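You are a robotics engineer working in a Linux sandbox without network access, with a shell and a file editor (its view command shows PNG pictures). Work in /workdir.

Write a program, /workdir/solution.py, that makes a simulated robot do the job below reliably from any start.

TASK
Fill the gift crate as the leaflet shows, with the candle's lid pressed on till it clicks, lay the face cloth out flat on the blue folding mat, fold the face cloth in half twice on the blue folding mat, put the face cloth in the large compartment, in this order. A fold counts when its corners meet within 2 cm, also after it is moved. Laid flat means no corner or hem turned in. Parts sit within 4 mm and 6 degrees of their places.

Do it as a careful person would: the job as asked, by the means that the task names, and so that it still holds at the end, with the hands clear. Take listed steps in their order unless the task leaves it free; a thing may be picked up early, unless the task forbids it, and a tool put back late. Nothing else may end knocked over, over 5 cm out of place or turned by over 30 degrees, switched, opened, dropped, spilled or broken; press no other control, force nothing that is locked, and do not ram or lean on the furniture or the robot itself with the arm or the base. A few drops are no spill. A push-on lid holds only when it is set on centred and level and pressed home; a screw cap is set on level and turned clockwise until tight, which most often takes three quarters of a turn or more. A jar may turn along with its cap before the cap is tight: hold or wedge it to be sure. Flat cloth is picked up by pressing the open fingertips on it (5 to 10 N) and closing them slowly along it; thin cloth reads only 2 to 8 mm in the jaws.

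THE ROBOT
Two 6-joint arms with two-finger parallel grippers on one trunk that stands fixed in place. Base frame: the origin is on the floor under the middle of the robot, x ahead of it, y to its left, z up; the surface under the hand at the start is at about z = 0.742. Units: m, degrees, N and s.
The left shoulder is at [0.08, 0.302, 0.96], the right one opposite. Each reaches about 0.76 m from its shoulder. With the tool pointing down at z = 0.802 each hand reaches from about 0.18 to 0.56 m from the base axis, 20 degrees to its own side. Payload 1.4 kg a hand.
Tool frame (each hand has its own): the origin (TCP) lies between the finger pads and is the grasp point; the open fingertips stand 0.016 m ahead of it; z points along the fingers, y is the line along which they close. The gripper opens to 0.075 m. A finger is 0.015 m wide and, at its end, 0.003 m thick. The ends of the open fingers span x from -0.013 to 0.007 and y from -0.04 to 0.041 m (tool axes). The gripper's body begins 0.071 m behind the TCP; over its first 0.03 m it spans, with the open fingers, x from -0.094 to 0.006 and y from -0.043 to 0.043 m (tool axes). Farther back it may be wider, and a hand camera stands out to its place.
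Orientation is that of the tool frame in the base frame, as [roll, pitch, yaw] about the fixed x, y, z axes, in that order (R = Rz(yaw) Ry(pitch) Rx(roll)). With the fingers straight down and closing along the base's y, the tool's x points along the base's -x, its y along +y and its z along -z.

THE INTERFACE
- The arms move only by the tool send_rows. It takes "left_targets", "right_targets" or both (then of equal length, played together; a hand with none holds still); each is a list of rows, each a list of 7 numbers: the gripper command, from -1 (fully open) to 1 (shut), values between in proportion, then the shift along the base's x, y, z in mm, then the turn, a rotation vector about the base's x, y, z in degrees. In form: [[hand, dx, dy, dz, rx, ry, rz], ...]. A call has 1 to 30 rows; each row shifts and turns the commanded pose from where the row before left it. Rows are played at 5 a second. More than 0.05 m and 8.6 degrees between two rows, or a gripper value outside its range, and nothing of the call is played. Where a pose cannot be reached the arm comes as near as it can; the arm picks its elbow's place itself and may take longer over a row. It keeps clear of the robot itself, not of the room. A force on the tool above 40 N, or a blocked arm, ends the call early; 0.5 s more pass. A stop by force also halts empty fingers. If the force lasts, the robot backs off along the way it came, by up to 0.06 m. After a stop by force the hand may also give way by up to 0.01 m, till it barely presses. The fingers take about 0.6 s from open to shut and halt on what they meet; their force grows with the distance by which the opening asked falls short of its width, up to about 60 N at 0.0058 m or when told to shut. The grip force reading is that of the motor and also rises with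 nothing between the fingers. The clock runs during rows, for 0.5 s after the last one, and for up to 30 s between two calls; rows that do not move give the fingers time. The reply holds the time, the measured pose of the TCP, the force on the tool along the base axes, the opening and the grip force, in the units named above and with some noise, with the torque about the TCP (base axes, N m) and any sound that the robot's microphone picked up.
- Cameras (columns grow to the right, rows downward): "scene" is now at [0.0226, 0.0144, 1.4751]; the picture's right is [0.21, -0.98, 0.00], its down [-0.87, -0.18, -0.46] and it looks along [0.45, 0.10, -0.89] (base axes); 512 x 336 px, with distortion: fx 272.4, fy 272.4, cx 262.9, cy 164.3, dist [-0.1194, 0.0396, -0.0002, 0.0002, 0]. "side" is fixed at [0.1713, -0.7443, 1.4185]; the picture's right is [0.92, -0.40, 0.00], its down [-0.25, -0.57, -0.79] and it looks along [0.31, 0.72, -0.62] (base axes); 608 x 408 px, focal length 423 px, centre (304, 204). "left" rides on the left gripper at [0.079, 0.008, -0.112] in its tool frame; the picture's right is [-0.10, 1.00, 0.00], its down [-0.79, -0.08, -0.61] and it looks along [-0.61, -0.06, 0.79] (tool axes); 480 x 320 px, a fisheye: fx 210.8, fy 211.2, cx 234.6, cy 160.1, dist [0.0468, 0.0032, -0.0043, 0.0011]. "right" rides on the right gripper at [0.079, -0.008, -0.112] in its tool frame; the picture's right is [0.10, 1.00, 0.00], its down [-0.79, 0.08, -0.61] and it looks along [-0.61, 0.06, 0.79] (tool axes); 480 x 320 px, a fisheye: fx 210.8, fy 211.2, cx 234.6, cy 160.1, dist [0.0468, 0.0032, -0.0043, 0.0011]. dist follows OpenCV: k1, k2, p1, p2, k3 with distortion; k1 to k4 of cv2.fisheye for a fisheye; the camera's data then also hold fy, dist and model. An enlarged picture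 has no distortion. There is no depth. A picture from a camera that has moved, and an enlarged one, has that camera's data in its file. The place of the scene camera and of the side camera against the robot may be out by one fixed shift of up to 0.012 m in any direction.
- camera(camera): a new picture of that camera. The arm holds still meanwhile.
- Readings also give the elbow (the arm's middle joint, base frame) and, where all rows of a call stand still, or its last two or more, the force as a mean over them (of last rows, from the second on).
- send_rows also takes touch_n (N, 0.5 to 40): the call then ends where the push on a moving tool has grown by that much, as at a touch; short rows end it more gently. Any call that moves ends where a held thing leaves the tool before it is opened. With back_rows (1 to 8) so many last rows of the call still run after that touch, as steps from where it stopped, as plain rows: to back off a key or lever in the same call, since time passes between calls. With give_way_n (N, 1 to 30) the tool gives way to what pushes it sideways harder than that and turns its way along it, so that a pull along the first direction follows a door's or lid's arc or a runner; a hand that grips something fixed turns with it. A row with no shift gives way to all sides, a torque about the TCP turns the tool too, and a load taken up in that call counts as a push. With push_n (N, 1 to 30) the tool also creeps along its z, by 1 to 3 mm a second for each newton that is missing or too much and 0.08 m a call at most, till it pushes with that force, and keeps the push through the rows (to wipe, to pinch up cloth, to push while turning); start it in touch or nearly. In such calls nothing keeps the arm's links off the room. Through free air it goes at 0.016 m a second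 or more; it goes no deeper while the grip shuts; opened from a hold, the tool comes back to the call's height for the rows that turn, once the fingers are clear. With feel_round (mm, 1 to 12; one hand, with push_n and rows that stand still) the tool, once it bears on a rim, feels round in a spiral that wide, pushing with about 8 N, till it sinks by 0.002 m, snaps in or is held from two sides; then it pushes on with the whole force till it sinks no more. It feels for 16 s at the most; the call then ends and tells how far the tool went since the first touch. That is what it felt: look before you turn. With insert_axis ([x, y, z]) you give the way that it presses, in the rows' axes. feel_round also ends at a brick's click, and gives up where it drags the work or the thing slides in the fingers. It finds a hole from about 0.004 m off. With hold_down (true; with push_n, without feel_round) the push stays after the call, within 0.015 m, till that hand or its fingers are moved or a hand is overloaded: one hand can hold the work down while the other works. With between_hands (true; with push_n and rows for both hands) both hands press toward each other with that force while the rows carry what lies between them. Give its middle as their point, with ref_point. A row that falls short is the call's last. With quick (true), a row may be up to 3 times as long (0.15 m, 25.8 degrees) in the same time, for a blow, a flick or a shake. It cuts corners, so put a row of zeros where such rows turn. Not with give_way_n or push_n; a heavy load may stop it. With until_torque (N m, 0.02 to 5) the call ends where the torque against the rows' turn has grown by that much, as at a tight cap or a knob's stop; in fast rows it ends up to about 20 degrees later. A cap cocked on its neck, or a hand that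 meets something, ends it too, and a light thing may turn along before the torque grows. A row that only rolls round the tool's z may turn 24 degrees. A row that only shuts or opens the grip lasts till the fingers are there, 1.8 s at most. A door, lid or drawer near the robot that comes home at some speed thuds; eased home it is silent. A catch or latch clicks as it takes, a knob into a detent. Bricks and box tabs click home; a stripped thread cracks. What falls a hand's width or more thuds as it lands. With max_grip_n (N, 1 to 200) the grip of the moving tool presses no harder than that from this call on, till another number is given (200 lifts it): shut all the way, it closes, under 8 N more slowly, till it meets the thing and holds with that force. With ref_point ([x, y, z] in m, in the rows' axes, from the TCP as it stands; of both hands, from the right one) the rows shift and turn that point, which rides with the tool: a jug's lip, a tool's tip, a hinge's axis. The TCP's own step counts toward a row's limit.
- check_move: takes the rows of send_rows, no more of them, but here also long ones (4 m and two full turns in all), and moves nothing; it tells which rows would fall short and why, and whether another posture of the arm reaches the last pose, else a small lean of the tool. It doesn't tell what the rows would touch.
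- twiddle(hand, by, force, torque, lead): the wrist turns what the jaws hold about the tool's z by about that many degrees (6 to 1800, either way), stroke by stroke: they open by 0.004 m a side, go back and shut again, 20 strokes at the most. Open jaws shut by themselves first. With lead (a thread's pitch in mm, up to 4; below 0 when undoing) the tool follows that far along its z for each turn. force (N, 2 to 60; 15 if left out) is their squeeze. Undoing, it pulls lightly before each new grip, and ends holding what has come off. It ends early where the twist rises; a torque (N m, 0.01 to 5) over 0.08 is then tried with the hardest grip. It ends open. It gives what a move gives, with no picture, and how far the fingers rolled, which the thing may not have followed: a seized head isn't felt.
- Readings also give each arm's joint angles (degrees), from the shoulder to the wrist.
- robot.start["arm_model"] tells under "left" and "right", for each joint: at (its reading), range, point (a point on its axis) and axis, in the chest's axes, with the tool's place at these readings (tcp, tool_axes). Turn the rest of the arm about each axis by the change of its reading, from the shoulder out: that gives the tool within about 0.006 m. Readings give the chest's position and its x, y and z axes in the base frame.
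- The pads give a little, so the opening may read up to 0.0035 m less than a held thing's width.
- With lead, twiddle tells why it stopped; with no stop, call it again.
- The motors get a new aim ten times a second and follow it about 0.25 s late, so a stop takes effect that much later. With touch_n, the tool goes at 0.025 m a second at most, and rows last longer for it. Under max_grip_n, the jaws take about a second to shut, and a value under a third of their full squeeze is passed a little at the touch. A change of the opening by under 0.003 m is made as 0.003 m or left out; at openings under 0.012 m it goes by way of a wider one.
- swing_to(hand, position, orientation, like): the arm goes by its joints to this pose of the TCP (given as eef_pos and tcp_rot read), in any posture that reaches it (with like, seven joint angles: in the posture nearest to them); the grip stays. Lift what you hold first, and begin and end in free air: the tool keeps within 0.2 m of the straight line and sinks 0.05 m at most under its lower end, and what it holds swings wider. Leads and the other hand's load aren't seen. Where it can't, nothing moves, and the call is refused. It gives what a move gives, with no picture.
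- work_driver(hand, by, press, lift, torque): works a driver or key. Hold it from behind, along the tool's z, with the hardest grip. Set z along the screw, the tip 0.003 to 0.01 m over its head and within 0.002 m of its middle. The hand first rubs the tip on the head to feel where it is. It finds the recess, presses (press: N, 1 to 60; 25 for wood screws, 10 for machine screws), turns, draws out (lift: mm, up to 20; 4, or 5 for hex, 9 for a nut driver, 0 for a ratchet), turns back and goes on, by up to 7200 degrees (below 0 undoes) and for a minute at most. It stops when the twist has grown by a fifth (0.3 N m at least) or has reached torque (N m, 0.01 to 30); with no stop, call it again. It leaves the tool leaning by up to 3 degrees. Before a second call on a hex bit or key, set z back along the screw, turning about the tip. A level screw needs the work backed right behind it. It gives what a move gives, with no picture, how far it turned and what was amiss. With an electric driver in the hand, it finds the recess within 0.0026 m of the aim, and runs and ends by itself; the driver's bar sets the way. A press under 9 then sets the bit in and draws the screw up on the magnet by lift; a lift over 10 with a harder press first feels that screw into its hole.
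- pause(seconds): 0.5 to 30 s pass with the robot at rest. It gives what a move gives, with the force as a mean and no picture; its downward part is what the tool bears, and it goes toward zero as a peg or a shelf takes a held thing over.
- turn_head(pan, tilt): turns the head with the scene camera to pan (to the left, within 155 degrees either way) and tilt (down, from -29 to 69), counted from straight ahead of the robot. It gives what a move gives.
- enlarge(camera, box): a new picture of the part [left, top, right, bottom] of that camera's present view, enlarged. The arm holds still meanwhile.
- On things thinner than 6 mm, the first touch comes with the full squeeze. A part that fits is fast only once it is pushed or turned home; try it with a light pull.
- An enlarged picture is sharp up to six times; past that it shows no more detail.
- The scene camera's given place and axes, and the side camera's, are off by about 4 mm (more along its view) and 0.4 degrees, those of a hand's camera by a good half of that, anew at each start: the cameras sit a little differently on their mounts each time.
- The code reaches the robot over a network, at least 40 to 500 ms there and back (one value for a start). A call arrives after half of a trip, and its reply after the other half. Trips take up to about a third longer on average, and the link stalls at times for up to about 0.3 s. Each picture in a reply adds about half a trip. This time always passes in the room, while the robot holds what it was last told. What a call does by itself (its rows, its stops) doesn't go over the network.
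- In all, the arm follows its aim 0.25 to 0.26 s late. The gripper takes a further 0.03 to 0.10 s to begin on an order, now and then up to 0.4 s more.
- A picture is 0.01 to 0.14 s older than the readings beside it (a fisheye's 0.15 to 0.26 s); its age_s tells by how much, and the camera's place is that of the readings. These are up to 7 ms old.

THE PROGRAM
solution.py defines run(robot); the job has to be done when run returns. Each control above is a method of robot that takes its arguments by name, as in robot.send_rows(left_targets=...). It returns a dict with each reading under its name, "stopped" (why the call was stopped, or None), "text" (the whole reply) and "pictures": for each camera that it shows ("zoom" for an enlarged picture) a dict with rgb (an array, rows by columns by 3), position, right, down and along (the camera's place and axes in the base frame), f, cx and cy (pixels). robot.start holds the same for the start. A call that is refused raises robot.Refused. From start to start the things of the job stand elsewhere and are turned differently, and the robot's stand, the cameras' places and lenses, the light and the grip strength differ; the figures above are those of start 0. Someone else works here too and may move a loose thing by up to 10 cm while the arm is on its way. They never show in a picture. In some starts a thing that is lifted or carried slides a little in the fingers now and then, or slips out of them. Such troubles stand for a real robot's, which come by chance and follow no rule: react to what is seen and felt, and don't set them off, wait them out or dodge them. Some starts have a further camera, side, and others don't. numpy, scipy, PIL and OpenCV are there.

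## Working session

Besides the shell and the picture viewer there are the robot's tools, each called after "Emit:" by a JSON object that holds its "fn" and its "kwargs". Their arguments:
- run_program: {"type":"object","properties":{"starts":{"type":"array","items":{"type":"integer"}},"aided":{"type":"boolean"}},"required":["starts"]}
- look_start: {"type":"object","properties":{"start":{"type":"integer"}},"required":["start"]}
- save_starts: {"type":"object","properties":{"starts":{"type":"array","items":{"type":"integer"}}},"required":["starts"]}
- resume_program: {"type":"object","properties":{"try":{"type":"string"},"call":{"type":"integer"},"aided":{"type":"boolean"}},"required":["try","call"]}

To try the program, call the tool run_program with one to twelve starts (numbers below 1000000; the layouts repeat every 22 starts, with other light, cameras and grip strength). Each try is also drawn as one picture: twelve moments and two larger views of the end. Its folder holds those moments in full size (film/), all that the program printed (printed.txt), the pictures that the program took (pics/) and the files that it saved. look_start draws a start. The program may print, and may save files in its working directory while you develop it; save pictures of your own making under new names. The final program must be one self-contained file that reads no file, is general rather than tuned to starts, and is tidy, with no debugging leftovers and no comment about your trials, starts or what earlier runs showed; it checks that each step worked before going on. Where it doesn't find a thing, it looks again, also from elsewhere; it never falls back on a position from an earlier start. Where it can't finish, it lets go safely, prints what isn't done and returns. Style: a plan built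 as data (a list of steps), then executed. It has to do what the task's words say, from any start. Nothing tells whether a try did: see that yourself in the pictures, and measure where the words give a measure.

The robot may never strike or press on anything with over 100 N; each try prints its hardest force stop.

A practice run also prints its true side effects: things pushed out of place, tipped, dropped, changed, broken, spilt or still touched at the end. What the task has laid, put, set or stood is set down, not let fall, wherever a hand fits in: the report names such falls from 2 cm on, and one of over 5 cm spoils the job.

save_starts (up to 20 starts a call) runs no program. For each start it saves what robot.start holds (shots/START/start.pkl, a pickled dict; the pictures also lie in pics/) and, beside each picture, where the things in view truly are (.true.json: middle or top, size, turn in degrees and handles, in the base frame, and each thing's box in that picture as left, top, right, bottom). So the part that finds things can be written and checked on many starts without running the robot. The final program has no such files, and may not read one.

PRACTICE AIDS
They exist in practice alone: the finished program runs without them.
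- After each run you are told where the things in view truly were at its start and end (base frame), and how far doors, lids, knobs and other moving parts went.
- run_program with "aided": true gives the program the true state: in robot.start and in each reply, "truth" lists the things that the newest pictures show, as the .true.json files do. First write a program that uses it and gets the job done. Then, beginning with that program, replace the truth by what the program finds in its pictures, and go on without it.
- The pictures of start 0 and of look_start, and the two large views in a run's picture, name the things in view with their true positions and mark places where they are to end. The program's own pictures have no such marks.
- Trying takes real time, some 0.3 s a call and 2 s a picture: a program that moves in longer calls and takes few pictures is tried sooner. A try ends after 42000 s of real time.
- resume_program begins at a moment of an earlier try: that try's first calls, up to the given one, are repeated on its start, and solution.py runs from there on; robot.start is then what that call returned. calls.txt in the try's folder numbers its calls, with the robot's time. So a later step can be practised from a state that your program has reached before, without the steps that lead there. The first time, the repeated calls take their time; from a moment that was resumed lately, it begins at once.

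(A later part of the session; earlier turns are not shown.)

```bash
cd /workdir/dev; python cv.py 022 FO1 | cut -c1-16,95-200; python cv.py 022 FO2; python cw.py 022 FO2 ST | sed 's/|loo.*//'
```

```text
265 l o 2.5/2.2 9,14    base-tip -17,13   base 6,-4     -1,0     -3,2     res 8,1,5        46/-8/47 -30/29/10
265 r o 2.2/2.2 10,-9   base-tip -11,-18  base 8,-4     0,0      0,1      res 1,9,6        -57/-8/25 30/29/2
267 l o 2.2/1.8 10,10   base-tip -21,10   base 10,0     -1,0     -6,1     res 11,0,6       49/-8/32 -26/20/2
267 r o 2.2/2.2 11,-10  base-tip -14,-17  base 10,0     0,0      0,1      res 3,7,5        -54/-8/25 34/20/10
269 l o 2.7/2.7 18,10   base-tip -26,7    base 8,-1     -5,-1    -11,0    res 8,3,10       46/-8/25 -36/10/25
269 r o 2.4/2.4 13,-8   base-tip -12,-16  base 7,-1     2,0      1,1      res -1,8,8       -48/-8/10 34/0/10
270 l o 3.6/3.0 9,6     base-tip -18,10   base 6,0      -1,0     -7,-1    res 9,-4,16      52/-8/32 -26/29/2
270 r o 2.1/2.1 7,-16   base-tip -10,-21  base 5,0      0,1      -1,-2    res 3,5,6        -69/-8/32 39/29/2
280 l o 2.2/2.2 12,9    base-tip -16,8    base 9,-1     -3,0     -3,-1    res 4,1,10       50/-8/40 -36/29/10
280 r o 1.9/1.9 1,-14   base-tip -13,-15  base 8,2      0,0      -1,0     res 12,1,7       -53/-8/25 24/29/2
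283 l o 2.7/2.7 10,8    base-tip -16,11   base 7,-5     -1,0     -2,1     res 6,-3,6       49/-8/40 -29/29/10
283 r o 3.1/2.7 11,-15  base-tip -14,-18  base 11,-2    0,0      0,0      res 3,3,6        -56/-8/25 31/29/2
265 331 l o 5.3/4.8 pinch moves -1,-7    11,-7    held -26,-31,22   -49,10,19    z 78 end-tip -59,28   -70,36   -60,46   -103/-13/47 -97/39/32
269 314 r o 4.1/3.7 pinch moves -2,-6    14,-7    held -20,-42,-7   -49,11,6     z 76 end-tip -63,18   -58,42   -53,52   -86/-13/10 -87/10/2
270 322 l o 4.5/3.3 pinch moves -1,-8    15,-5    held -21,-34,20   -48,13,10    z 77 end-tip -59,22   -65,29   -47,47   -100/-13/25 -93/39/17
280 371 r o 5.0/4.7 pinch moves 0,-2     17,-2    held -17,-42,8    -40,6,17     z 80 end-tip -61,25   -60,52   -48,64   -97/-13/32 -73/29/32
283 398 l o 3.7/3.7 pinch moves -2,-7    12,-7    held -32,-22,30   -44,4,21     z 77 end-tip -59,24   -68,34   -57,44   -102/-13/40 -96/39/25
265 #319 pin A-1,-7  |car D 7,-1    C 11,-18,94   B 34,-59,97   t100|sh[-2,-7]|rel D 7,-1    C -1,18,8     B -11,8,14    t33
269 #301 pin A-2,-6  |car D 9,2     C 16,-5,79    B 45,-58,66   t87|sh[-3,-3]|rel D 8,2     C 10,34,-1    B 5,24,13     t27
270 #310 pin A-1,-8  |car D 9,-8    C 11,-9,84    B 38,-56,94   t97|sh[0,-10]|rel D 4,-6    C 12,25,3     B -6,7,14     t30
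280 loo D 4,0     C 17,-272,7   B 6,-273,1    t20|#358 pin A0,-3   |car D 4,0     C 18,-21,94   B 41,-69,85   t97|sh[0,2]|rel D 4,0     C 13,39,1     B 1,27,14     t32
283 #386 pin A-2,-7  |car D 7,-3    C 15,-19,95   B 27,-45,104  t107|sh[-3,-8]|rel D 7,-2    C 2,20,8      B -9,10,14    t33
265 #338 pin A0,-8   |car D 13,6    C 8,20,8      B -1,7,18     t43|rel D 13,7    C 7,15,8      B -2,7,21     t39
269 #319 pin A0,-12  |car D 18,12   C 37,42,25    B 32,39,30    t42|rel D 17,12   C 36,35,25    B 31,30,29    t37
270 #330 pin A2,-7   |car D 6,-12   C 12,19,5     B -1,8,15     t45|rel D 6,-11   C 12,20,4     B -2,9,15     t38
280 #378 pin A2,-11  |car D 7,8     C 31,42,25    B 14,37,23    t41|rel D 6,8     C 30,40,25    B 14,37,22    t39
283 #404 pin A0,-11  
```

```bash
cd /workdir/dev; cat lg.sh; grep -n "PACK bath" ../runs/022_start264/log.txt; bash lg.sh 022_264 205 275 'spot|travel|CHECK|grip \{|crate' | cut -c1-200 | head -70
```

```text
# lg.sh 014_23 from to [exclude]; of two fits of one part in one picture only the better is shown
awk -F'[][ ]' -v a=$2 -v b=$3 '$2>=a && $2<=b' /workdir/runs/${1/_/_start}/log.txt | grep -vE "${4:-NOTHING}" | sed -E 's/ +/ /g; s/\[ /[/g; s/ \]/]/g; s/([ [-])0\./\1./g; s/^\[([0-9]+) [0-9]+s\]/\1/; s/ lag \[[^]]*\]//; s/\.([] ])/\1/g; s/track //; s/moved //; s/guide //' | cut -c1-130
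357:[188 293s] PACK bath salts
205 bath salts q .79 [ -.1 -.1] .3° err [-.1 -2.3 -.7] lean 18.3/18
205 bath salts q .80 [ -.1 -.1] .3° err [- -2.3 -.7] lean 18.2/18
205 insert q .88 [.2 .2 .4] .2° err [.2 -1.3 -2.2] yaw -.1 lean .3/0
205 rel [-3.3 -.7 23.1] lean 18.4 
206 r z .8388 off [-.2 -.5 -.2] [.1 .1 -.1] F [3  -1] o .0333
207 bath salts q .78 [- -.1 .1] .0° err [-.5 -2.1 -1.4] lean 18.0/17
207 bath salts q .79 [- -.1 .1] .1° err [-.5 -2.1 -1.5] lean 17.9/17
207 insert q .87 [-.5 .3 -.5] .0° err [-.3 -1 -2.8] yaw -.2 lean .2/0
207 rel [-2.2 -.6 24.7] lean 18.1 
208 r z .8225 off [-2.1 -.7 -.9] [-.3 .8 .1] F [1 - -1] o .0333
209 bath salts q .80 [-.1 -.1 .1] .1° err [-1.1 -2.5 -1.3] lean .9/1
209 bath salts q .80 [-.1 -.1 .1] .1° err [-1.1 -2.5 -1.3] lean .9/1
209 insert q .77 [-.1 -.4 ] .2° err [-.5 -1.4 -2.7] yaw -.4 lean .3/0
209 rel [-.4 -.7 5.3] lean .9 
210 r z .8149 off [-1.4 -.5 1.6] [ .6 ] F [-4 -1 6] o .0333
211 bath salts q .80 [-  -] .1° err [-.3 -2.1 -2.6] lean .6/1
211 bath salts q .80 [- - -] .1° err [-.3 -2.1 -2.6] lean .6/1
211 insert q .75 [.2 .1 -.7] .1° err [-.2 -1.2 -3.5] yaw -.4 lean .4/0
211 rel [-.6 -.4 .7] lean .6 
211 LET_GO
213 r z .8411 off [3 .8 2.4] [- -.8 ] F [ - -1] o .0495
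216 insert q .68 [2.2 .1 .9] .7° err [2 -.4 -3.6] yaw -.8 lean .7/0
216 insert q .67 [.1 .4 .4] .4° err [1.7 -.2 -3.1] yaw -.7 lean .6/0
217 bath salts q .86 [-2 2.1 3.8] 1.2° err [.2 .5 .5] lean .7/0
217 bath salts q .84 [.2 3.7 3.6] .6° err [-.1 .6 1] lean .7/0
217 PRESS
219 bath salts q .83 [-.7 -1.5 -.9] .5° err [-.6 -1 -.4] lean .6/0
220 r z .8344 off [.7 .4 .3] [ .1 .2] F [- -1 1] o .0
226 insert q .69 [2.4 .1 .8] .7° err [2 -.4 -3.6] yaw -.8 lean .7/0
226 insert q .66 [.1 .1 .2] .1° err [1.9 -.3 -3.4] yaw -.8 lean .6/0
227 bath salts q .86 [-2 2.1 3.9] 1.1° err [-.8 .5 .6] lean .7/0
227 bath salts q .87 [-.4 2.2 2.9] .5° err [-2 1.2 2.5] lean .7/0
227 PRESS
229 bath salts q .83 [.7 -2 -3.1] .6° err [-1.3 -.8 -.5] lean .6/0
230 r z .8342 off [ .5 .1] [- -.1 ] F [-  1] o .0
236 insert q .72 [2.5 .1 .8] .7° err [2.1 -.3 -3.6] yaw -.8 lean .7/0
236 insert q .67 [  .2] .1° err [2.1 -.3 -3.4] yaw -.8 lean .7/0
237 bath salts q .85 [-2 2.1 4] 1.2° err [-.8 .5 .7] lean .7/0
237 bath salts q .86 [-.7 2 3.1] .5° err [-1.9 1.2 2.5] lean .7/0
237 PICK bath salts right hd 50 tilt 35 -> hd 50 tilt 34 tip [2.7  47] w .034 final True
239 bath salts q .77 [.3 -3.1 -5.1] .6° err [-1.6 -1.9 -2.5] lean .7/0
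240 r z .8161 off [-.9 .7 .7] [-.1 - .3] F [-  1] o .0505
241 SEAT
243 bath salts q .80 [1.3 .6 .3] .2° err [-.5 -2.1 -.6] lean 18.0/18
243 bath salts q .80 [1.2 .5 .3] .2° err [-.6 -2.2 -.6] lean 18.1/18
243 insert q .85 [-1.8 -.8 1.4] .4° err [.4 -1.1 -2.1] yaw .5 lean .5/0
243 rel [.3 1.2 35.8] lean 18.1 
244 r z .8386 off [1.1 -.5 .3] [-.3 -.1 .2] F [- - 1] o .0333
245 bath salts q .79 [-.1 -.3 .2] .3° err [-.1 -2.4 -.7] lean 17.9/17
245 bath salts q .79 [-.1 -.3 .2] .3° err [-.1 -2.4 -.7] lean 17.9/17
245 insert q .87 [-.1 .2 -.1] .1° err [.3 -.9 -2.2] yaw .5 lean .5/0
245 rel [-1.2 -1.4 24.9] lean 18.1 
246 r z .8384 off [.1 -.2 -1.5] [-.4 .2 .2] F [5 -1 -1] o .0333
247 bath salts q .80 [  -] .1° err [-.2 -1.7 -.6] lean 17.9/18
247 bath salts q .80 [.1  -] .1° err [-.2 -1.7 -.6] lean 17.9/18
247 insert q .86 [-.1 .1 ] .1° err [.2 -.8 -2.2] yaw .6 lean .5/0
247 rel [-2.3 -.7 23] lean 18.1 
248 r z .8221 off [-4.2 2.9 4.8] [1.4 .9 -.2] F [-2 -2 13] o .0333
249 bath salts q .76 [-.9 -1.1 .2] 3.6° err [-1.2 -.6 -4.1] lean 3.3/2
249 bath salts q .77 [-.9 -1.2 .2] 3.7° err [-1.2 -.6 -4] lean 3.4/2
249 insert q .78 [-1.2 1.5 -2.3] .3° err [-.9 -.2 -4.5] yaw .5 lean .7/0
249 rel [-3 .4 13.2] lean 3.3 
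250 r z .8375 off [-1.2 .4 -.5] [.1 .1 .1] F [  -2] o .0333
251 bath salts q .77 [.1 .1 -.1] .1° err [-1.2 -1.7 -2.2] lean 3.8/3
251 bath salts q .77 [.1 .2 -.1] .1° err [-1.2 -1.7 -2.2] lean 3.8/3
251 insert q .71 [.5 -.8 1.7] .4° err [-.4 -1 -2.8] yaw .2 lean .5/0
251 rel [-.1 -2.7 21.5] lean 3.6 
252 r z .8376 off [-.2 .6 -.3] [- -.1 ] F [-3 1 ] o .0333
253 bath salts q .74 [.1 .1 -] .1° err [-.2 -2.6 -1.9] lean 17.7/17
253 bath salts q .74 [.2 .2 -.1] .3° err [-.1 -2.4 -2] lean 17.6/17
```

```bash
cd /workdir/dev; bash lg.sh 022_284 200 260 'spot|travel|CHECK|grip \{|crate| r z| rel ' | grep -B3 -E "PRESS|PICK" | head -12; echo; bash lg.sh 022_276 44 184 'spot|travel|CHECK|grip \{' | awk '{k=$1" "$2" "$3; if(k!=p)print; p=k}' | cut -c1-125
```

```text
213 insert q .72 [-.1 .4 1.3] .4° err [2.3 -.1 -2.4] yaw -.6 lean .7/0
214 bath salts q .81 [-1.8 1.5 3.2] 1.2° err [ - .2] lean .9/0
214 bath salts q .82 [.2 2.9 3.7] .8° err [-.4 .2 .8] lean .9/0
214 PRESS
--
223 insert q .71 [-.2 -.1 .3] .1° err [2.7 -.3 -3.1] yaw -.8 lean .9/0
224 bath salts q .80 [-2.2 1.8 3.8] 1.4° err [-.3 .4 .7] lean 1.0/0
224 bath salts q .82 [-1 1.6 3] .6° err [-1.6 .9 2.6] lean .9/0
224 PRESS
--
233 insert q .72 [-.4 .1 .6] .1° err [2.6 -.2 -2.9] yaw -.8 lean 1.0/0
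234 bath salts q .81 [-1.9 1.6 3.4] 1.3° err [.1 .2 .2] lean .9/0

44 divider q .70 [ .2 -] .4° err [1.6 -.1 -.3] yaw .2 lean .2/1
44 crate q .86 [.9 -.5 -.1] .1° err [2.2 -.3 -.6] yaw .1 lean .5/0
45 crate q .91 [-1.3 .7 -] .2° err [.9 .4 -.6] yaw -.1 lean .5/0
45 divider q .82 [.1 .3 .4] .1° err [1.6 .2 ] yaw .2 lean .2/1
45 rel [-.4 1.5 .9] lean .5 yaw .1
45 LET_GO
47 r z .8226 off [2.3 -.3 -.2] [-.2 -.4 ] F [2 - -1] o .0211
49 crate q .89 [-1.8 .6 -] .2° err [.4 .3 -.6] yaw -.1 lean .5/0
50 divider q .83 [-.4 .8 -.4] .8° err [1 .1 -1.3] yaw .0 lean .5/0
50 HOME divider [1.4 1.5 .3] {'centre': [.495, -.329, .772], 'yaw': -90.0, 'tilt': 0, 'foot_top_z': [.746, .798]}
50 PACK insert
50 PICK insert right hd 14 tilt 38 -> hd -30 tilt 38 tip [-8 -3.1 16] w .032 final False
52 insert q .95 [.8 -.3 .4] .4° err [.6 -.4 .1] yaw .3 lean .2/0
53 r z .7695 off [-.5 -.1 -.8] [-.1 .4 .1] F [1 1 2] o .0462
54 SET_DOWN
56 insert q .84 [1 -1 .9] .2° err [-.1 2.4 1.9] yaw .6 lean .5/1
57 r z .7693 off [-.7 -2.1 2] [-.3 .2 -.1] F [-2 -2 6] o .0307
57 LET_GO
59 r z .7933 off [1.6 .6 ] [.5 -.3 -.1] F [-1 - -2] o .0397
59 PICK insert right hd 150 tilt 10 -> hd -0 tilt 10 tip [-8 -2.1 16] w .032 final True
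62 insert q .92 [-.5 -.8 -.7] .5° err [-.3 1 .7] yaw .2 lean .2/0
63 r z .7735 off [-.2 -.1 .8] [- - -] F [ 1 ] o .0456
64 SEAT
66 insert q .95 [1.1 -.7 -1.8] 2.8° err [1.1 .5 .9] yaw -.3 lean 6.0/5
66 crate q .77 [- -.5 .2] .1° err [.4 -.2 -.5] yaw -.2 lean .4/0
66 rel [- -5.1 62.7] lean 5.7 yaw -.1
67 r z .8303 off [-.3 -.9 1.4] [-.1 -.3 -.1] F [-5  -1] o .0304
68 insert q .95 [ - -] .0° err [1.1 1.4 ] yaw -.3 lean 5.5/5
68 crate q .78 [ 1 .3] .2° err [.4 .8 -.1] yaw -.0 lean .4/0
68 rel [-.5 -5.5 54.3] lean 5.1 yaw -.3
69 r z .8308 off [-.3 -.7 .9] [-.1 .2 -.3] F [-6 -1 -1] o .0304
70 insert q .95 [- - ] .0° err [1.3 1 -.1] yaw -.3 lean 5.4/5
70 crate q .78 [- - -.3] .1° err [.4 .8 -.4] yaw .0 lean .4/0
70 rel [-.4 -4 54.6] lean 5.0 yaw -.3
71 r z .8036 off [1.2 -1.9 4.7] [-.9 -.5 -.1] F [-1 -1 8] o .0307
72 insert q .95 [-2.9 .1 2.1] 15.1° err [-.1 .9 -1] yaw -.1 lean 14.7/15
72 crate q .82 [- - -.5] .1° err [.4 .8 -.9] yaw .1 lean .4/0
72 rel [-5 1.1 33.5] lean 14.6 yaw -.2
73 r z .7739 off [3 1.3 9.8] [1.1 -.6 -.5] F [-2  17] o .0307
74 insert q .21 [.9 .1 6.5] 2.3° err [5.7 2.6 -] yaw -.3 lean 1.9/30
74 crate q .58 [-2 1.5 -2.2] .2° err [-1.6 2.2 -3.1] yaw .3 lean .4/0
74 rel [6.4 1 10.8] lean 1.2 yaw -.7
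75 r z .8232 off [.8 1.3 -3.4] [.2 - .2] F [1 - -4] o .0304
76 insert q .38 [-3.4 .1 -.4] 1.6° err [1.2 1.1 -1.8] yaw -.8 lean 1.6/24
76 crate q .13 [-.2 11.7 -.2] 1.0° err [-1.9 13.9 -17.2] yaw .3 lean .3/6
76 rel [4.1 .3 46.9] lean .2 yaw .1
77 r z .8256 off [-.1 6.1 -2.3] [1.7 .1 .4] F [4  -3] o .0304
79 insert q .37 [-3.1 -.2 -1.7] 3.4° err [1.7 - -3.3] yaw -.5 lean 5.0/25
79 crate q .05 [- .5 -.1] .0° err [3.4 -.3 -21.2] yaw -.7 lean .3/6
79 rel [-.7 3.7 50.7] lean 3.4 yaw .3
80 r z .8256 off [.6 -.7 -.7] [-.3 .1 -] F [1 1 -4] o .0304
81 insert q .26 [.3 -.7 -1.3] 1.3° err [4.6 -.7 -2.9] yaw -1.1 lean 5.9/26
81 crate q .04 [ 1.7 .4] .1° err [2.4 5.9 -14.7] yaw -.7 lean .3/5
81 rel [-.3 -3.9 52.8] lean 5.2 yaw -.0
82 r z .7986 off [-2.6 -4.2 .2] [-1.4 .6 .4] F [- 1 ] o .0304
83 insert q .33 [-5 .4 -6.2] .6° err [1.5 1.2 -7.6] yaw .1 lean 1.3/30
83 crate q .66 [ -2.7 3] .8° err [9.4 1.6 -.1] yaw -.9 lean .4/0
83 rel [-3.3 .3 22.8] lean .8 yaw -.3
84 r z .7748 off [-6.1 -.9 14.5] [-.2 1.4 -.3] F [-12 2 34] o .0304
85 insert q .44 [-5.5 .1 -3] 8.4° err [-1.5 .5 -14] yaw -1.1 lean 9.8/30
85 crate q .18 [- -6.4 -2.2] .3° err [9.4 -4.9 -2.2] yaw -1.1 lean .4/0
85 rel [-13.3 .1 10.4] lean 9.7 yaw -.2
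86 r z .8295 off [-.5 -1.4 -.1] [-.4 .2 .2] F [ - -3] o .0304
87 insert q .35 [-4.3 .3 .9] 7.7° err [-4 1.3 -4.1] yaw -.1 lean 16.4/31
87 crate q .66 [ -.7 -.4] .3° err [7.4 .8 -.5] yaw -.6 lean .4/0
87 rel [-7.3 -.3 50.7] lean 8.6 yaw -.0
88 r z .8315 off [-1.5 -.9 -.1] [-.1 .4 .4] F [3  ] o .0304
89 insert q .24 [.8 .3 2.1] .7° err [2.7 .8 -3.2] yaw .2 lean 5.6/23
89 crate q .69 [- .3 .1] .0° err [7.4 1.1 -.4] yaw -.6 lean .3/0
89 rel [-1.8 -5.2 53.2] lean 5.1 yaw .4
90 r z .8315 off [-.2 -.3 .1] [-.2 - .1] F [-2 - ] o .0304
91 insert q .24 [-1 -.5 1.3] 2.9° err [.4 .7 -3.6] yaw -.2 lean 6.6/23
91 crate q .66 [- .3 .3] .0° err [7.4 1.4 -.1] yaw -.6 lean .3/0
91 rel [-.2 -4.8 53.3] lean 5.2 yaw .2
92 r z .8050 off [-2.9 -1.2 .3] [-.5 .8 -.3] F [-1  2] o .0304
93 insert q .30 [-2.3 .4 -4.8] 3.0° err [.1 1.1 -9.9] yaw -.3 lean 2.1/23
93 crate q .70 [ -.4 .2] .3° err [7.4 1 .1] yaw -.3 lean .3/0
93 rel [-9.3 .4 32.7] lean 24.3 yaw -.3
94 r z .8230 off [.2 - -.1] [-  -.3] F [ - -3] o .0304
95 insert q .75 [-.1 .5 .3] .9° err [.5 1.3 .3] yaw -1.3 lean 23.0/22
95 crate q .78 [-7.4 .3 -.4] .7° err [-.9 1.2 -.3] yaw -1.0 lean .2/0
95 rel [-8.2 2.8 35.3] lean 30.9 yaw .4
95 PRINT insert: the insert has shifted too far in the jaws
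95 FREE_HANDS
97 SET_DOWN
99 insert q .64 [- .2 -1.5] 1.0° err [ 2.6 -16.5] yaw -.1 lean 2.1/8
100 r z .7875 off [ -1.4 -.8] [-.3 .3 ] F [-2 - 2] o .0304
100 LET_GO
102 r z .7879 off [.8 .5 2.5] [.6 -.3 .1] F [1 1 -1] o .0465
102 FIND crate
104 crate q .91 [1.3 -1 -.9] .8° err [.4 .2 -1.2] yaw -.2 lean .2/0
104 FIND insert
105 insert q .89 [2.6 -.6 -1.5] .2° err [.5 .8 -2.1] yaw .1 lean .8/0
105 PICK insert right hd 40 tilt 9 -> hd 1 tilt 10 tip [-8 -2.1 16] w .032 final True
107 insert q .91 [-1.8 2 2.9] .6° err [-1.4 2.7 .8] yaw .1 lean .2/0
108 r z .7735 off [-.4 .1 1.2] [-.1 -.2 -.1] F [-1 -1 1] o .0465
109 SEAT
111 insert q .95 [1.4 -.3 .4] .9° err [1.3 .2 .7] yaw .0 lean 5.2/5
111 crate q .74 [ -.2 1.5] .1° err [.4 .1 .3] yaw -.4 lean .2/0
111 rel [2 -3.9 66.5] lean 5.0 yaw .4
112 r z .8298 off [.1 .8 .2] [-.1 -.2 -] F [ - 1] o .0307
113 insert q .94 [- - ] .0° err [.8 .7 .2] yaw -.4 lean 5.2/5
113 crate q .82 [- .4 .1] .1° err [.4 .5 .4] yaw -.3 lean .2/0
113 rel [.3 -3 53.7] lean 5.0 yaw -.1
114 r z .8031 off [-1.1 -1.4 -.3] [-.3 .4 -.1] F [-5  ] o .0307
115 insert q .93 [-.4  .2] .5° err [.7 - .1] yaw -.3 lean 1.1/1
115 crate q .80 [ -.2 -.4] .3° err [.4 .3 .1] yaw -.6 lean .2/0
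115 rel [-2.1 2.4 25.9] lean 1.2 yaw .3
116 r z .7756 off [-.7 -.2 1.4] [- .2 -.1] F [-3  3] o .0307
117 insert q .83 [-  -] .1° err [.6 .4 .6] yaw .2 lean .3/0
117 crate q .71 [-.5 .3 ] .4° err [-.1 .6 .1] yaw -.2 lean .2/0
117 rel [.5 -.4 .2] lean .2 yaw -.6
117 LET_GO
119 r z .7978 off [2 -.3 .4] [-.1 -.5 -.1] F [ - -2] o .0465
121 crate q .85 [- .3 -] .0° err [-.1 .9 .1] yaw -.2 lean .2/0
122 insert q .92 [.2 -.4 -.5] .7° err [.3 .7 -.1] yaw .4 lean .4/0
122 HOME insert [.3 .1 -.5] {'centre': [.524, -.329, .759], 'yaw': -89.0, 'tilt': 0, 'foot_top_z': [.746, .772]}
125 PACK lip balm
125 PICK lip balm left hd -10 tilt 25 -> hd -40 tilt 25 tip [.8  50] w .018 final False
127 lip balm q .85 [-.5 .6 -.4] .3° err [-.6 1.2 -.6] lean .3/0
128 l z .8038 off [-1.4 -.4 -.1] [  .1] F [-  1] o .0335
129 SET_DOWN
131 lip balm q .83 [-.3 1.6 2.8] 1.0° err [-1.6 .2 3.5] lean .8/1
132 l z .8015 off [-2.6 1.4 3.5] [.3 .3 -] F [-4 4 14] o .017
132 LET_GO
134 l z .8375 off [2.1 -2.9 1.1] [-.7 -.7 -.2] F [  -2] o .0332
134 PICK lip balm right hd 40 tilt 35 -> hd 1 tilt 34 tip [2.7  50] w .018 final True
136 lip balm q .82 [1.6 3.1 -1.3] .2° err [-.2 2.6 1.7] lean .3/0
137 r z .8073 off [.5 -.5 .1] [.1  ] F [-1 -1 1] o .0347
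138 SEAT
139 ! send_rows stopped in row 10 (right hand): the held thing left the tool; the commanded pose is now the measured one []
139 PRINT lip balm: a hand was stopped on its way: stopped in row 10 (right hand): the held thing left the tool; the commande
139 FREE_HANDS
143 FIND crate
145 crate q .86 [.2  -.2] .0° err [.2 .5 -1] yaw -.2 lean .0/0
145 FIND lip balm
146 lip balm q .22 [-4 2.1 .1] .0° err [25.7 -142.7 39.7] lean .6/90
150 lip balm q .74 [.1 - -.3] .1° err [2.6 -1.4 -2.9] lean 90.0/90
151 lip balm q .74 [.1 .3 -.3] .1° err [2.7 -1.4 -2.9] lean 90.0/90
151 PICK lip balm right hd 96 tilt 10 -> hd 66 tilt 10 tip [-19.2  36] w .018 final False
153 lip balm q .84 [-1.6 .3 4.6] .3° err [1.1 -1.1 1.6] lean 89.8/90
154 r z .7482 off [-2.6 -2.1 7.7] [-.8 .5 -.2] F [-1  20] o .0347
154 PRINT lip balm: the hand did not get to the lip balm
154 FREE_HANDS
156 FIND crate
158 crate q .87 [.2 -.1 -.1] .0° err [.4 .3 -1.1] yaw -.2 lean .0/0
158 FIND lip balm
159 lip balm q .69 [-1.3 1.1 -] .4° err [-.2  1.6] lean 89.8/90
159 PICK lip balm right hd 96 tilt 15 -> hd 66 tilt 15 tip [-18.2  36] w .018 final False
161 lip balm q .86 [1.1 -1.3 .4] .4° err [1 -1.3 2] lean 89.7/90
162 r z .7496 off [-2.6 -1 6.8] [-.2 .9 -.2] F [-6 -1 15] o .0347
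162 PRINT lip balm: the hand did not get to the lip balm
162 FREE_HANDS
164 FIND crate
166 crate q .88 [-  -] .0° err [.4 .3 -1.1] yaw -.2 lean .0/0
166 FIND lip balm
167 lip balm q .66 [-1.4 1.5 -] .4° err [-.4 .2 2] lean 89.7/90
168 lip balm q .21 [-4.1 2.2 .1] .0° err [25.8 -142.8 39.6] lean .6/90
172 lip balm q .64 [-.9 1.4 1.1] .2° err [1.8 -.5 -1.6] lean 90.0/90
173 lip balm q .73 [.2 .2 -.3] .3° err [2.7 -1.4 -2.9] lean 90.0/90
173 PICK lip balm right hd 96 tilt 10 -> hd 66 tilt 10 tip [-19.2  36] w .018 final False
175 lip balm q .86 [-1.6 .3 4.5] .3° err [1.1 -1.1 1.6] lean 89.8/90
176 r z .7482 off [-2.8 -1.9 7.7] [-.8 .7 .2] F [-2 -1 15] o .0347
176 PRINT lip balm: the hand did not get to the lip balm
176 FREE_HANDS
178 FIND crate
180 crate q .88 [  ] .0° err [.4 .3 -1.1] yaw -.2 lean .0/0
180 FIND lip balm
181 lip balm q .68 [-1.3 1.2 ] .4° err [-.2  1.6] lean 89.8/90
181 PICK lip balm right hd 96 tilt 15 -> hd 66 tilt 15 tip [-18.2  36] w .018 final False
183 lip balm q .86 [1 -1.2 -.5] .4° err [.8 -1.1 1.1] lean 89.7/90
184 r z .7487 off [-3.3 -.8 7.2] [- .7 -] F [-5 -2 16] o .0347
184 PRINT lip balm: the hand did not get to the lip balm
184 QUIT
184 END wall 928 cpu 22
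```

```bash
cd /workdir; sed -n '1,/^@dataclass\nclass Station/p' src/e_plan.py | sed -n '1,208p'
```

```text
# ---------------------------------------------------------------- planning

TIP = np.array([0.003, 0.0, 0.0145])
TRUNK_X, TRUNK_Z = 0.168, 0.9

# sections of a finger in the tool's axes, in millimetres: z, front x, back x, thickness
FINGER = ((14.5, 6, -3, 2.5), (9, 7, -8.5, 4), (4, 7, -13, 5), (-3, 7, -20, 6), (-11, 7, -27, 8),
          (-20, 9, -36, 11), (-30, 11, -46, 17), (-40, 14, -60, 24), (-55, 18, -88, 31))


def hand_balls(hand):
    """Balls that cover the shut hand: their centres, their radii, and how they move as the jaws open."""
    balls = [(x, side * thick / 2, z, thick / 2, side / 2) for z, front, back, thick in FINGER
             for x in np.linspace(back + thick / 2.5, front - thick / 2.5, 5) for side in (-1, 1)]
    balls += [(-44 + 40 * np.cos(angle), 38 * np.sin(angle), -81, 10, 0) for angle in np.arange(14) * np.pi / 7]
    balls += [(-44, 0, z, 34, 0) for z in (-105, -145, -185)] + [(x, 0, -126, 9, 0) for x in (10, 35, 60)]
    balls += [(84, y - 8 * SIDE[hand], -124, 15, 0) for y in (-7, 7)]
    balls = np.array(balls, float)
    centres = balls[:, :3] / 1000
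    return centres, balls[:, 3] / 1000 + 0.025 * np.maximum(norm(centres) - 0.03, 0), balls[:, 4:] * EY


HAND_BALLS = {hand: hand_balls(hand) for hand in HANDS}


def gaps_to(things, points, radii):
    """How far each ball is from the nearest of the things, up to 0.03."""
    radii = np.broadcast_to(radii, points.shape[:-1])
    gaps = np.full(radii.shape, 0.03)
    for thing in things:
        near = (np.abs(thing.pose.local(points) - thing.middle) - thing.half).max(-1) < radii + 0.03
        gaps[near] = np.minimum(gaps[near], thing.distance(points[near]) - radii[near])
    return gaps


def hand_clearance(arm, poses, widths, things):
    """For each tool pose, the least gap of the fingers to the things, and of the rest of the hand also to table and trunk."""
    centres, radii, opens = HAND_BALLS[arm.hand]
    points = poses(centres + np.reshape(widths, (-1, 1, 1)) * opens)
    gaps, ends = gaps_to(things, points, radii), centres[:, 2] > -0.025
    x, z = points[..., 0] - arm.errors[9], points[..., 2]
    room = np.minimum(z - MAT_Z, np.maximum(x - TRUNK_X, z - TRUNK_Z)) - radii
    return gaps[:, ends].min(1), np.minimum(gaps, room)[:, ~ends].min(1)


def awkwardness(arm, poses, widths, things, rise):
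    """A cost for each tool pose: infinite where the arm can't hold it and rise from it, or the hand has no room."""
    margin = np.minimum(arm.margin(poses), arm.margin(poses.raised(rise)))
    costs, fine = np.full(len(margin), np.inf), margin > 0.3
    if fine.any():
        poses = poses[fine]
        fingers, body = hand_clearance(arm, poses, np.broadcast_to(widths, fine.shape)[fine], things)
        twist = np.abs(arm.chain.inverse(poses)[0] - arm.chain.limits.mean(1))[:, 4:].sum(1)
        costs[fine] = np.where((fingers > -0.001) & (body > -0.002), 0, np.inf) + 0.25 * twist ** 2 + (
            np.exp(-margin[fine, None] / (4, 16)).sum(1) * 2 + 4 * np.exp(-fingers / 0.002) + 6 * np.exp(-body / 0.006))
    return costs


def fingertips_at(point, heading, tilt, roll=0.0):
    """The tool's pose with the fingertips at the point, set forward so that the pads bear right above it."""
    axes = attitude(heading, tilt, roll)
    return Pose(point + 0.00019 * (tilt - 21) * direction(heading) - axes @ TIP, axes)


@dataclass
class Hold:
    """The tool's pose and tilt in a part's frame, the width between the jaws, and how much wider they may open."""
    tool: Pose
    tilt: float
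    width: float
    spare: float
    cost: float


def hold_at(point, heading, tilt, width, spare, cost):
    """A hold from lengths in millimetres."""
    return Hold(fingertips_at(np.array(point) / 1000, heading, tilt), tilt, width / 1000, spare / 1000,
                cost + ((tilt - 15) / 40) ** 2)


# where round parts may be taken: height of the fingertips, width there, and a cost for a poor grip
GRIPS = {"shower gel": ((70.5, 18.6, 0.6), (46, 28, 0), (36, 28, 0.3)),
         "lotion": ((70.5, 18.6, 0.6), (46, 28, 0), (36, 28, 0.3)),
         "lip balm": ((58, 18, 0.6), (50, 18, 0), (36, 18, 0.3)),
         "bath salts": ((53, 34, 0.8), (47, 34, 0), (34, 34, 0.3)),
         "candle": ((38, 35.2, 3), (28, 38, 0.6), (24, 38, 0)),
         "lid": ((6.5, 39.2, 1.5), (4, 39.2, 0))}

# where shut fingertips take hold of a part to slide it over the table, how far it may be slid, and how far they bear down
HOOKS = {"crate": ([(-0.106, 0, 0.030)], 0.040, 0.0),
         "insert": ([(x / 1000, 0, 0.020) for x, radius in HOLES.values() if radius > 12], 0.12, 0.0),
         "lid": ([(x / 1000, 0, 0.013) for x in (8, 0, -8, -14)], 0.06, 0.012)}


def holds_of(part):
    """The ways to hold the part, and the turns that leave it looking the same."""
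    tilts = range(-10, 71, 5)
    if part.round:
        tilts = range(-175, 181, 5) if part.pose.lean > 45 else tilts
        holds = [hold_at((0, 0, z), 0, tilt, width, 16, cost) for z, width, cost in GRIPS[part.name] for tilt in tilts]
        return holds, range(0, 360, 10)
    if part.name == "divider":
        return [hold_at((x, 0, 34), 0, tilt, 6, 22, ((x + 35) / 15) ** 2)
                for x in range(-50, 41, 15) for tilt in range(-40, 51, 10)], (0, 180)
    webs, tilts = ((-56.4, 12, 1.5), (-8, 32, 0), (46.4, 11, 1)), np.r_[0:30:5, 30:56:2.5]
    return ([hold_at((x, 0, 16), heading, tilt, width, 14, cost)
             for x, width, cost in webs for heading in (-90, 90) for tilt in tilts[tilts <= 45]]
            + [hold_at((x, 0, 12), heading, tilt, 52, 18, (x / 70) ** 2)
               for x in range(-75, 76, 25) for heading in (0, 180) for tilt in tilts]), (0,)


@dataclass
class Carry:
    """One carry of a part: the arm, its hold, the tool's pose in the part's frame, and where the part goes."""
    arm: Arm
    hold: Hold
    grip: Pose
    place: Pose
    final: bool


class Planner:
    """Rates the ways to take and place one part among the other things."""

    def __init__(self, part, arms, things):
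        self.part, self.arms, self.things = part, arms, things
        holds, turns = holds_of(part)
        centres, radii, _ = HAND_BALLS["right"]
        self.holds = [hold for hold in holds if (part.distance(part.pose(hold.tool(centres))) > radii)[centres[:, 2] < -0.07].all()]
        self.grips = (stack([level((0, 0, 0), turn) for turn in turns] * len(self.holds))
                      @ stack([hold.tool for hold in self.holds for _ in turns]))
        self.tilts = np.array([hold.tilt for hold in self.holds])
        self.widths, self.spares, self.costs = np.repeat(
            [(hold.width, hold.spare, hold.cost / 2) for hold in self.holds], len(turns), 0).T

    def rate(self, hand, pose, entries=None):
        """For each hold, the least cost and the grip that has it, with the part at the pose.

        A pose in a seat comes with the two poses from which the part enters it, with one or the other end first.
        """
        even = np.abs((pose @ self.grips).R[:, 2, 1]) < 0.12
        arm, grips, widths, costs = self.arms[hand], self.grips[even], self.widths[even], np.where(even, self.costs, np.inf)
        if entries is None:
            costs[even] += awkwardness(arm, pose @ grips, widths + self.spares[even], self.things, 0.02)
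        else:
            costs[even] += (awkwardness(arm, pose @ grips, widths + 0.004, self.things, 0)
                            + awkwardness(arm, entries[np.int_(grips.R[:, 0, 0] <= 0)] @ grips, widths, self.things, 0.012))
        costs = costs.reshape(len(self.holds), -1)
        return costs.min(1), self.grips[np.arange(len(costs)) * costs.shape[1] + costs.argmin(1)]

    def cost_to_take(self, pose):
        return min(self.rate(hand, pose)[0].min() for hand in HANDS)

    def carry(self, goal, entries, tilts, stages):
        """The first carry on the cheapest way to the goal, or None.

        The part may be retaken at the stages; its last hold should be tilted within the given span.
        """
        poses = [self.part.pose] + stages
        rated = [{hand: self.rate(hand, pose) for hand in HANDS} for pose in poses]
        seat = self.rate("right", goal, entries)
        seat[0][:] += 2 * np.abs(self.tilts - np.clip(self.tilts, *tilts))
        best = [(np.inf, None)] * len(poses)
        for i in list(range(len(poses))) * 2 + [0]:
            ends = [(hand, poses[j], rated[j][hand], best[j][0] + 2)
                    for j in range(1, len(poses)) for hand in HANDS if j != i]
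            for hand, pose, (costs, grips), onward in [("right", goal, seat, 0.0)] + ends:
                totals = rated[i][hand][0] + costs + onward
                k = totals.argmin()
                if totals[k] < best[i][0]:
                    grip = rated[i][hand][1][k]
                    place = pose @ grips[k] @ grip.inv()
                    best[i] = totals[k], Carry(self.arms[hand], self.holds[k], grip, place, pose is goal)
        return best[0][1]


def trail(part, hook, shift):
    """The poses that the part slides through when its hook is drawn by the shift. Wedged in a hole, it turns little."""
    pose, inertia = part.pose, (part.half[0] ** 2 + part.half[1] ** 2) * (1.5 if part.holes else 0.25)
    for _ in range(12):
        lever = at_height(pose(hook) - pose.p, 0) * (not part.round)
        turn = np.cross(lever, shift / 12) / (inertia + lever @ lever)
        pose = Pose(pose.p + shift / 12 + lever - rotation(turn) @ lever, rotation(turn) @ pose.R)
        yield pose


def plan_slide(part, arms, things, cost_at, gain):
    """The arm, first tool pose, shift and end of a slide that lowers cost_at by at least the gain, or None."""
    hooks, farthest, down = HOOKS.get(part.name, ([], 0, 0))
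    arm = min(arms.values(), key=lambda arm: norm(part.pose.p - arm.chain.base))
    room = min(0.006, gaps_to(things, part.pose(part.hull), 0).min() - 0.001)
    best, least = None, cost_at(part.pose) - gain
    for hook in hooks if least > 2 else []:
        out = bearing(part.pose(hook) - arm.chain.base)
        tools = stack([fingertips_at(part.pose(hook), out, tilt, roll)
                       for tilt in np.arange(0, 76, 2.5) for roll in (-110, -90, -65, -45, 0, 45, 65, 90, 110)])
        first = awkwardness(arm, tools, 0, things, 0.03)
        tools, first = tools[first < np.inf], first[first < np.inf]
        for way in map(direction, range(90, 271, 18) if len(first) else []):
            for step, pose in enumerate(trail(part, hook, farthest * way), 1):
                if gaps_to(things, pose(part.hull), 0).min() < room:
                    break
                if step % 3 == 0:
                    shift = way * farthest * step / 12
                    costs = first + sum(awkwardness(arm, tools.shifted(shift * s - down / 2 * UP), 0, things, 0) for s in (0.5, 1))
                    total = costs.min() / 6 + step / 12 + cost_at(pose)
```

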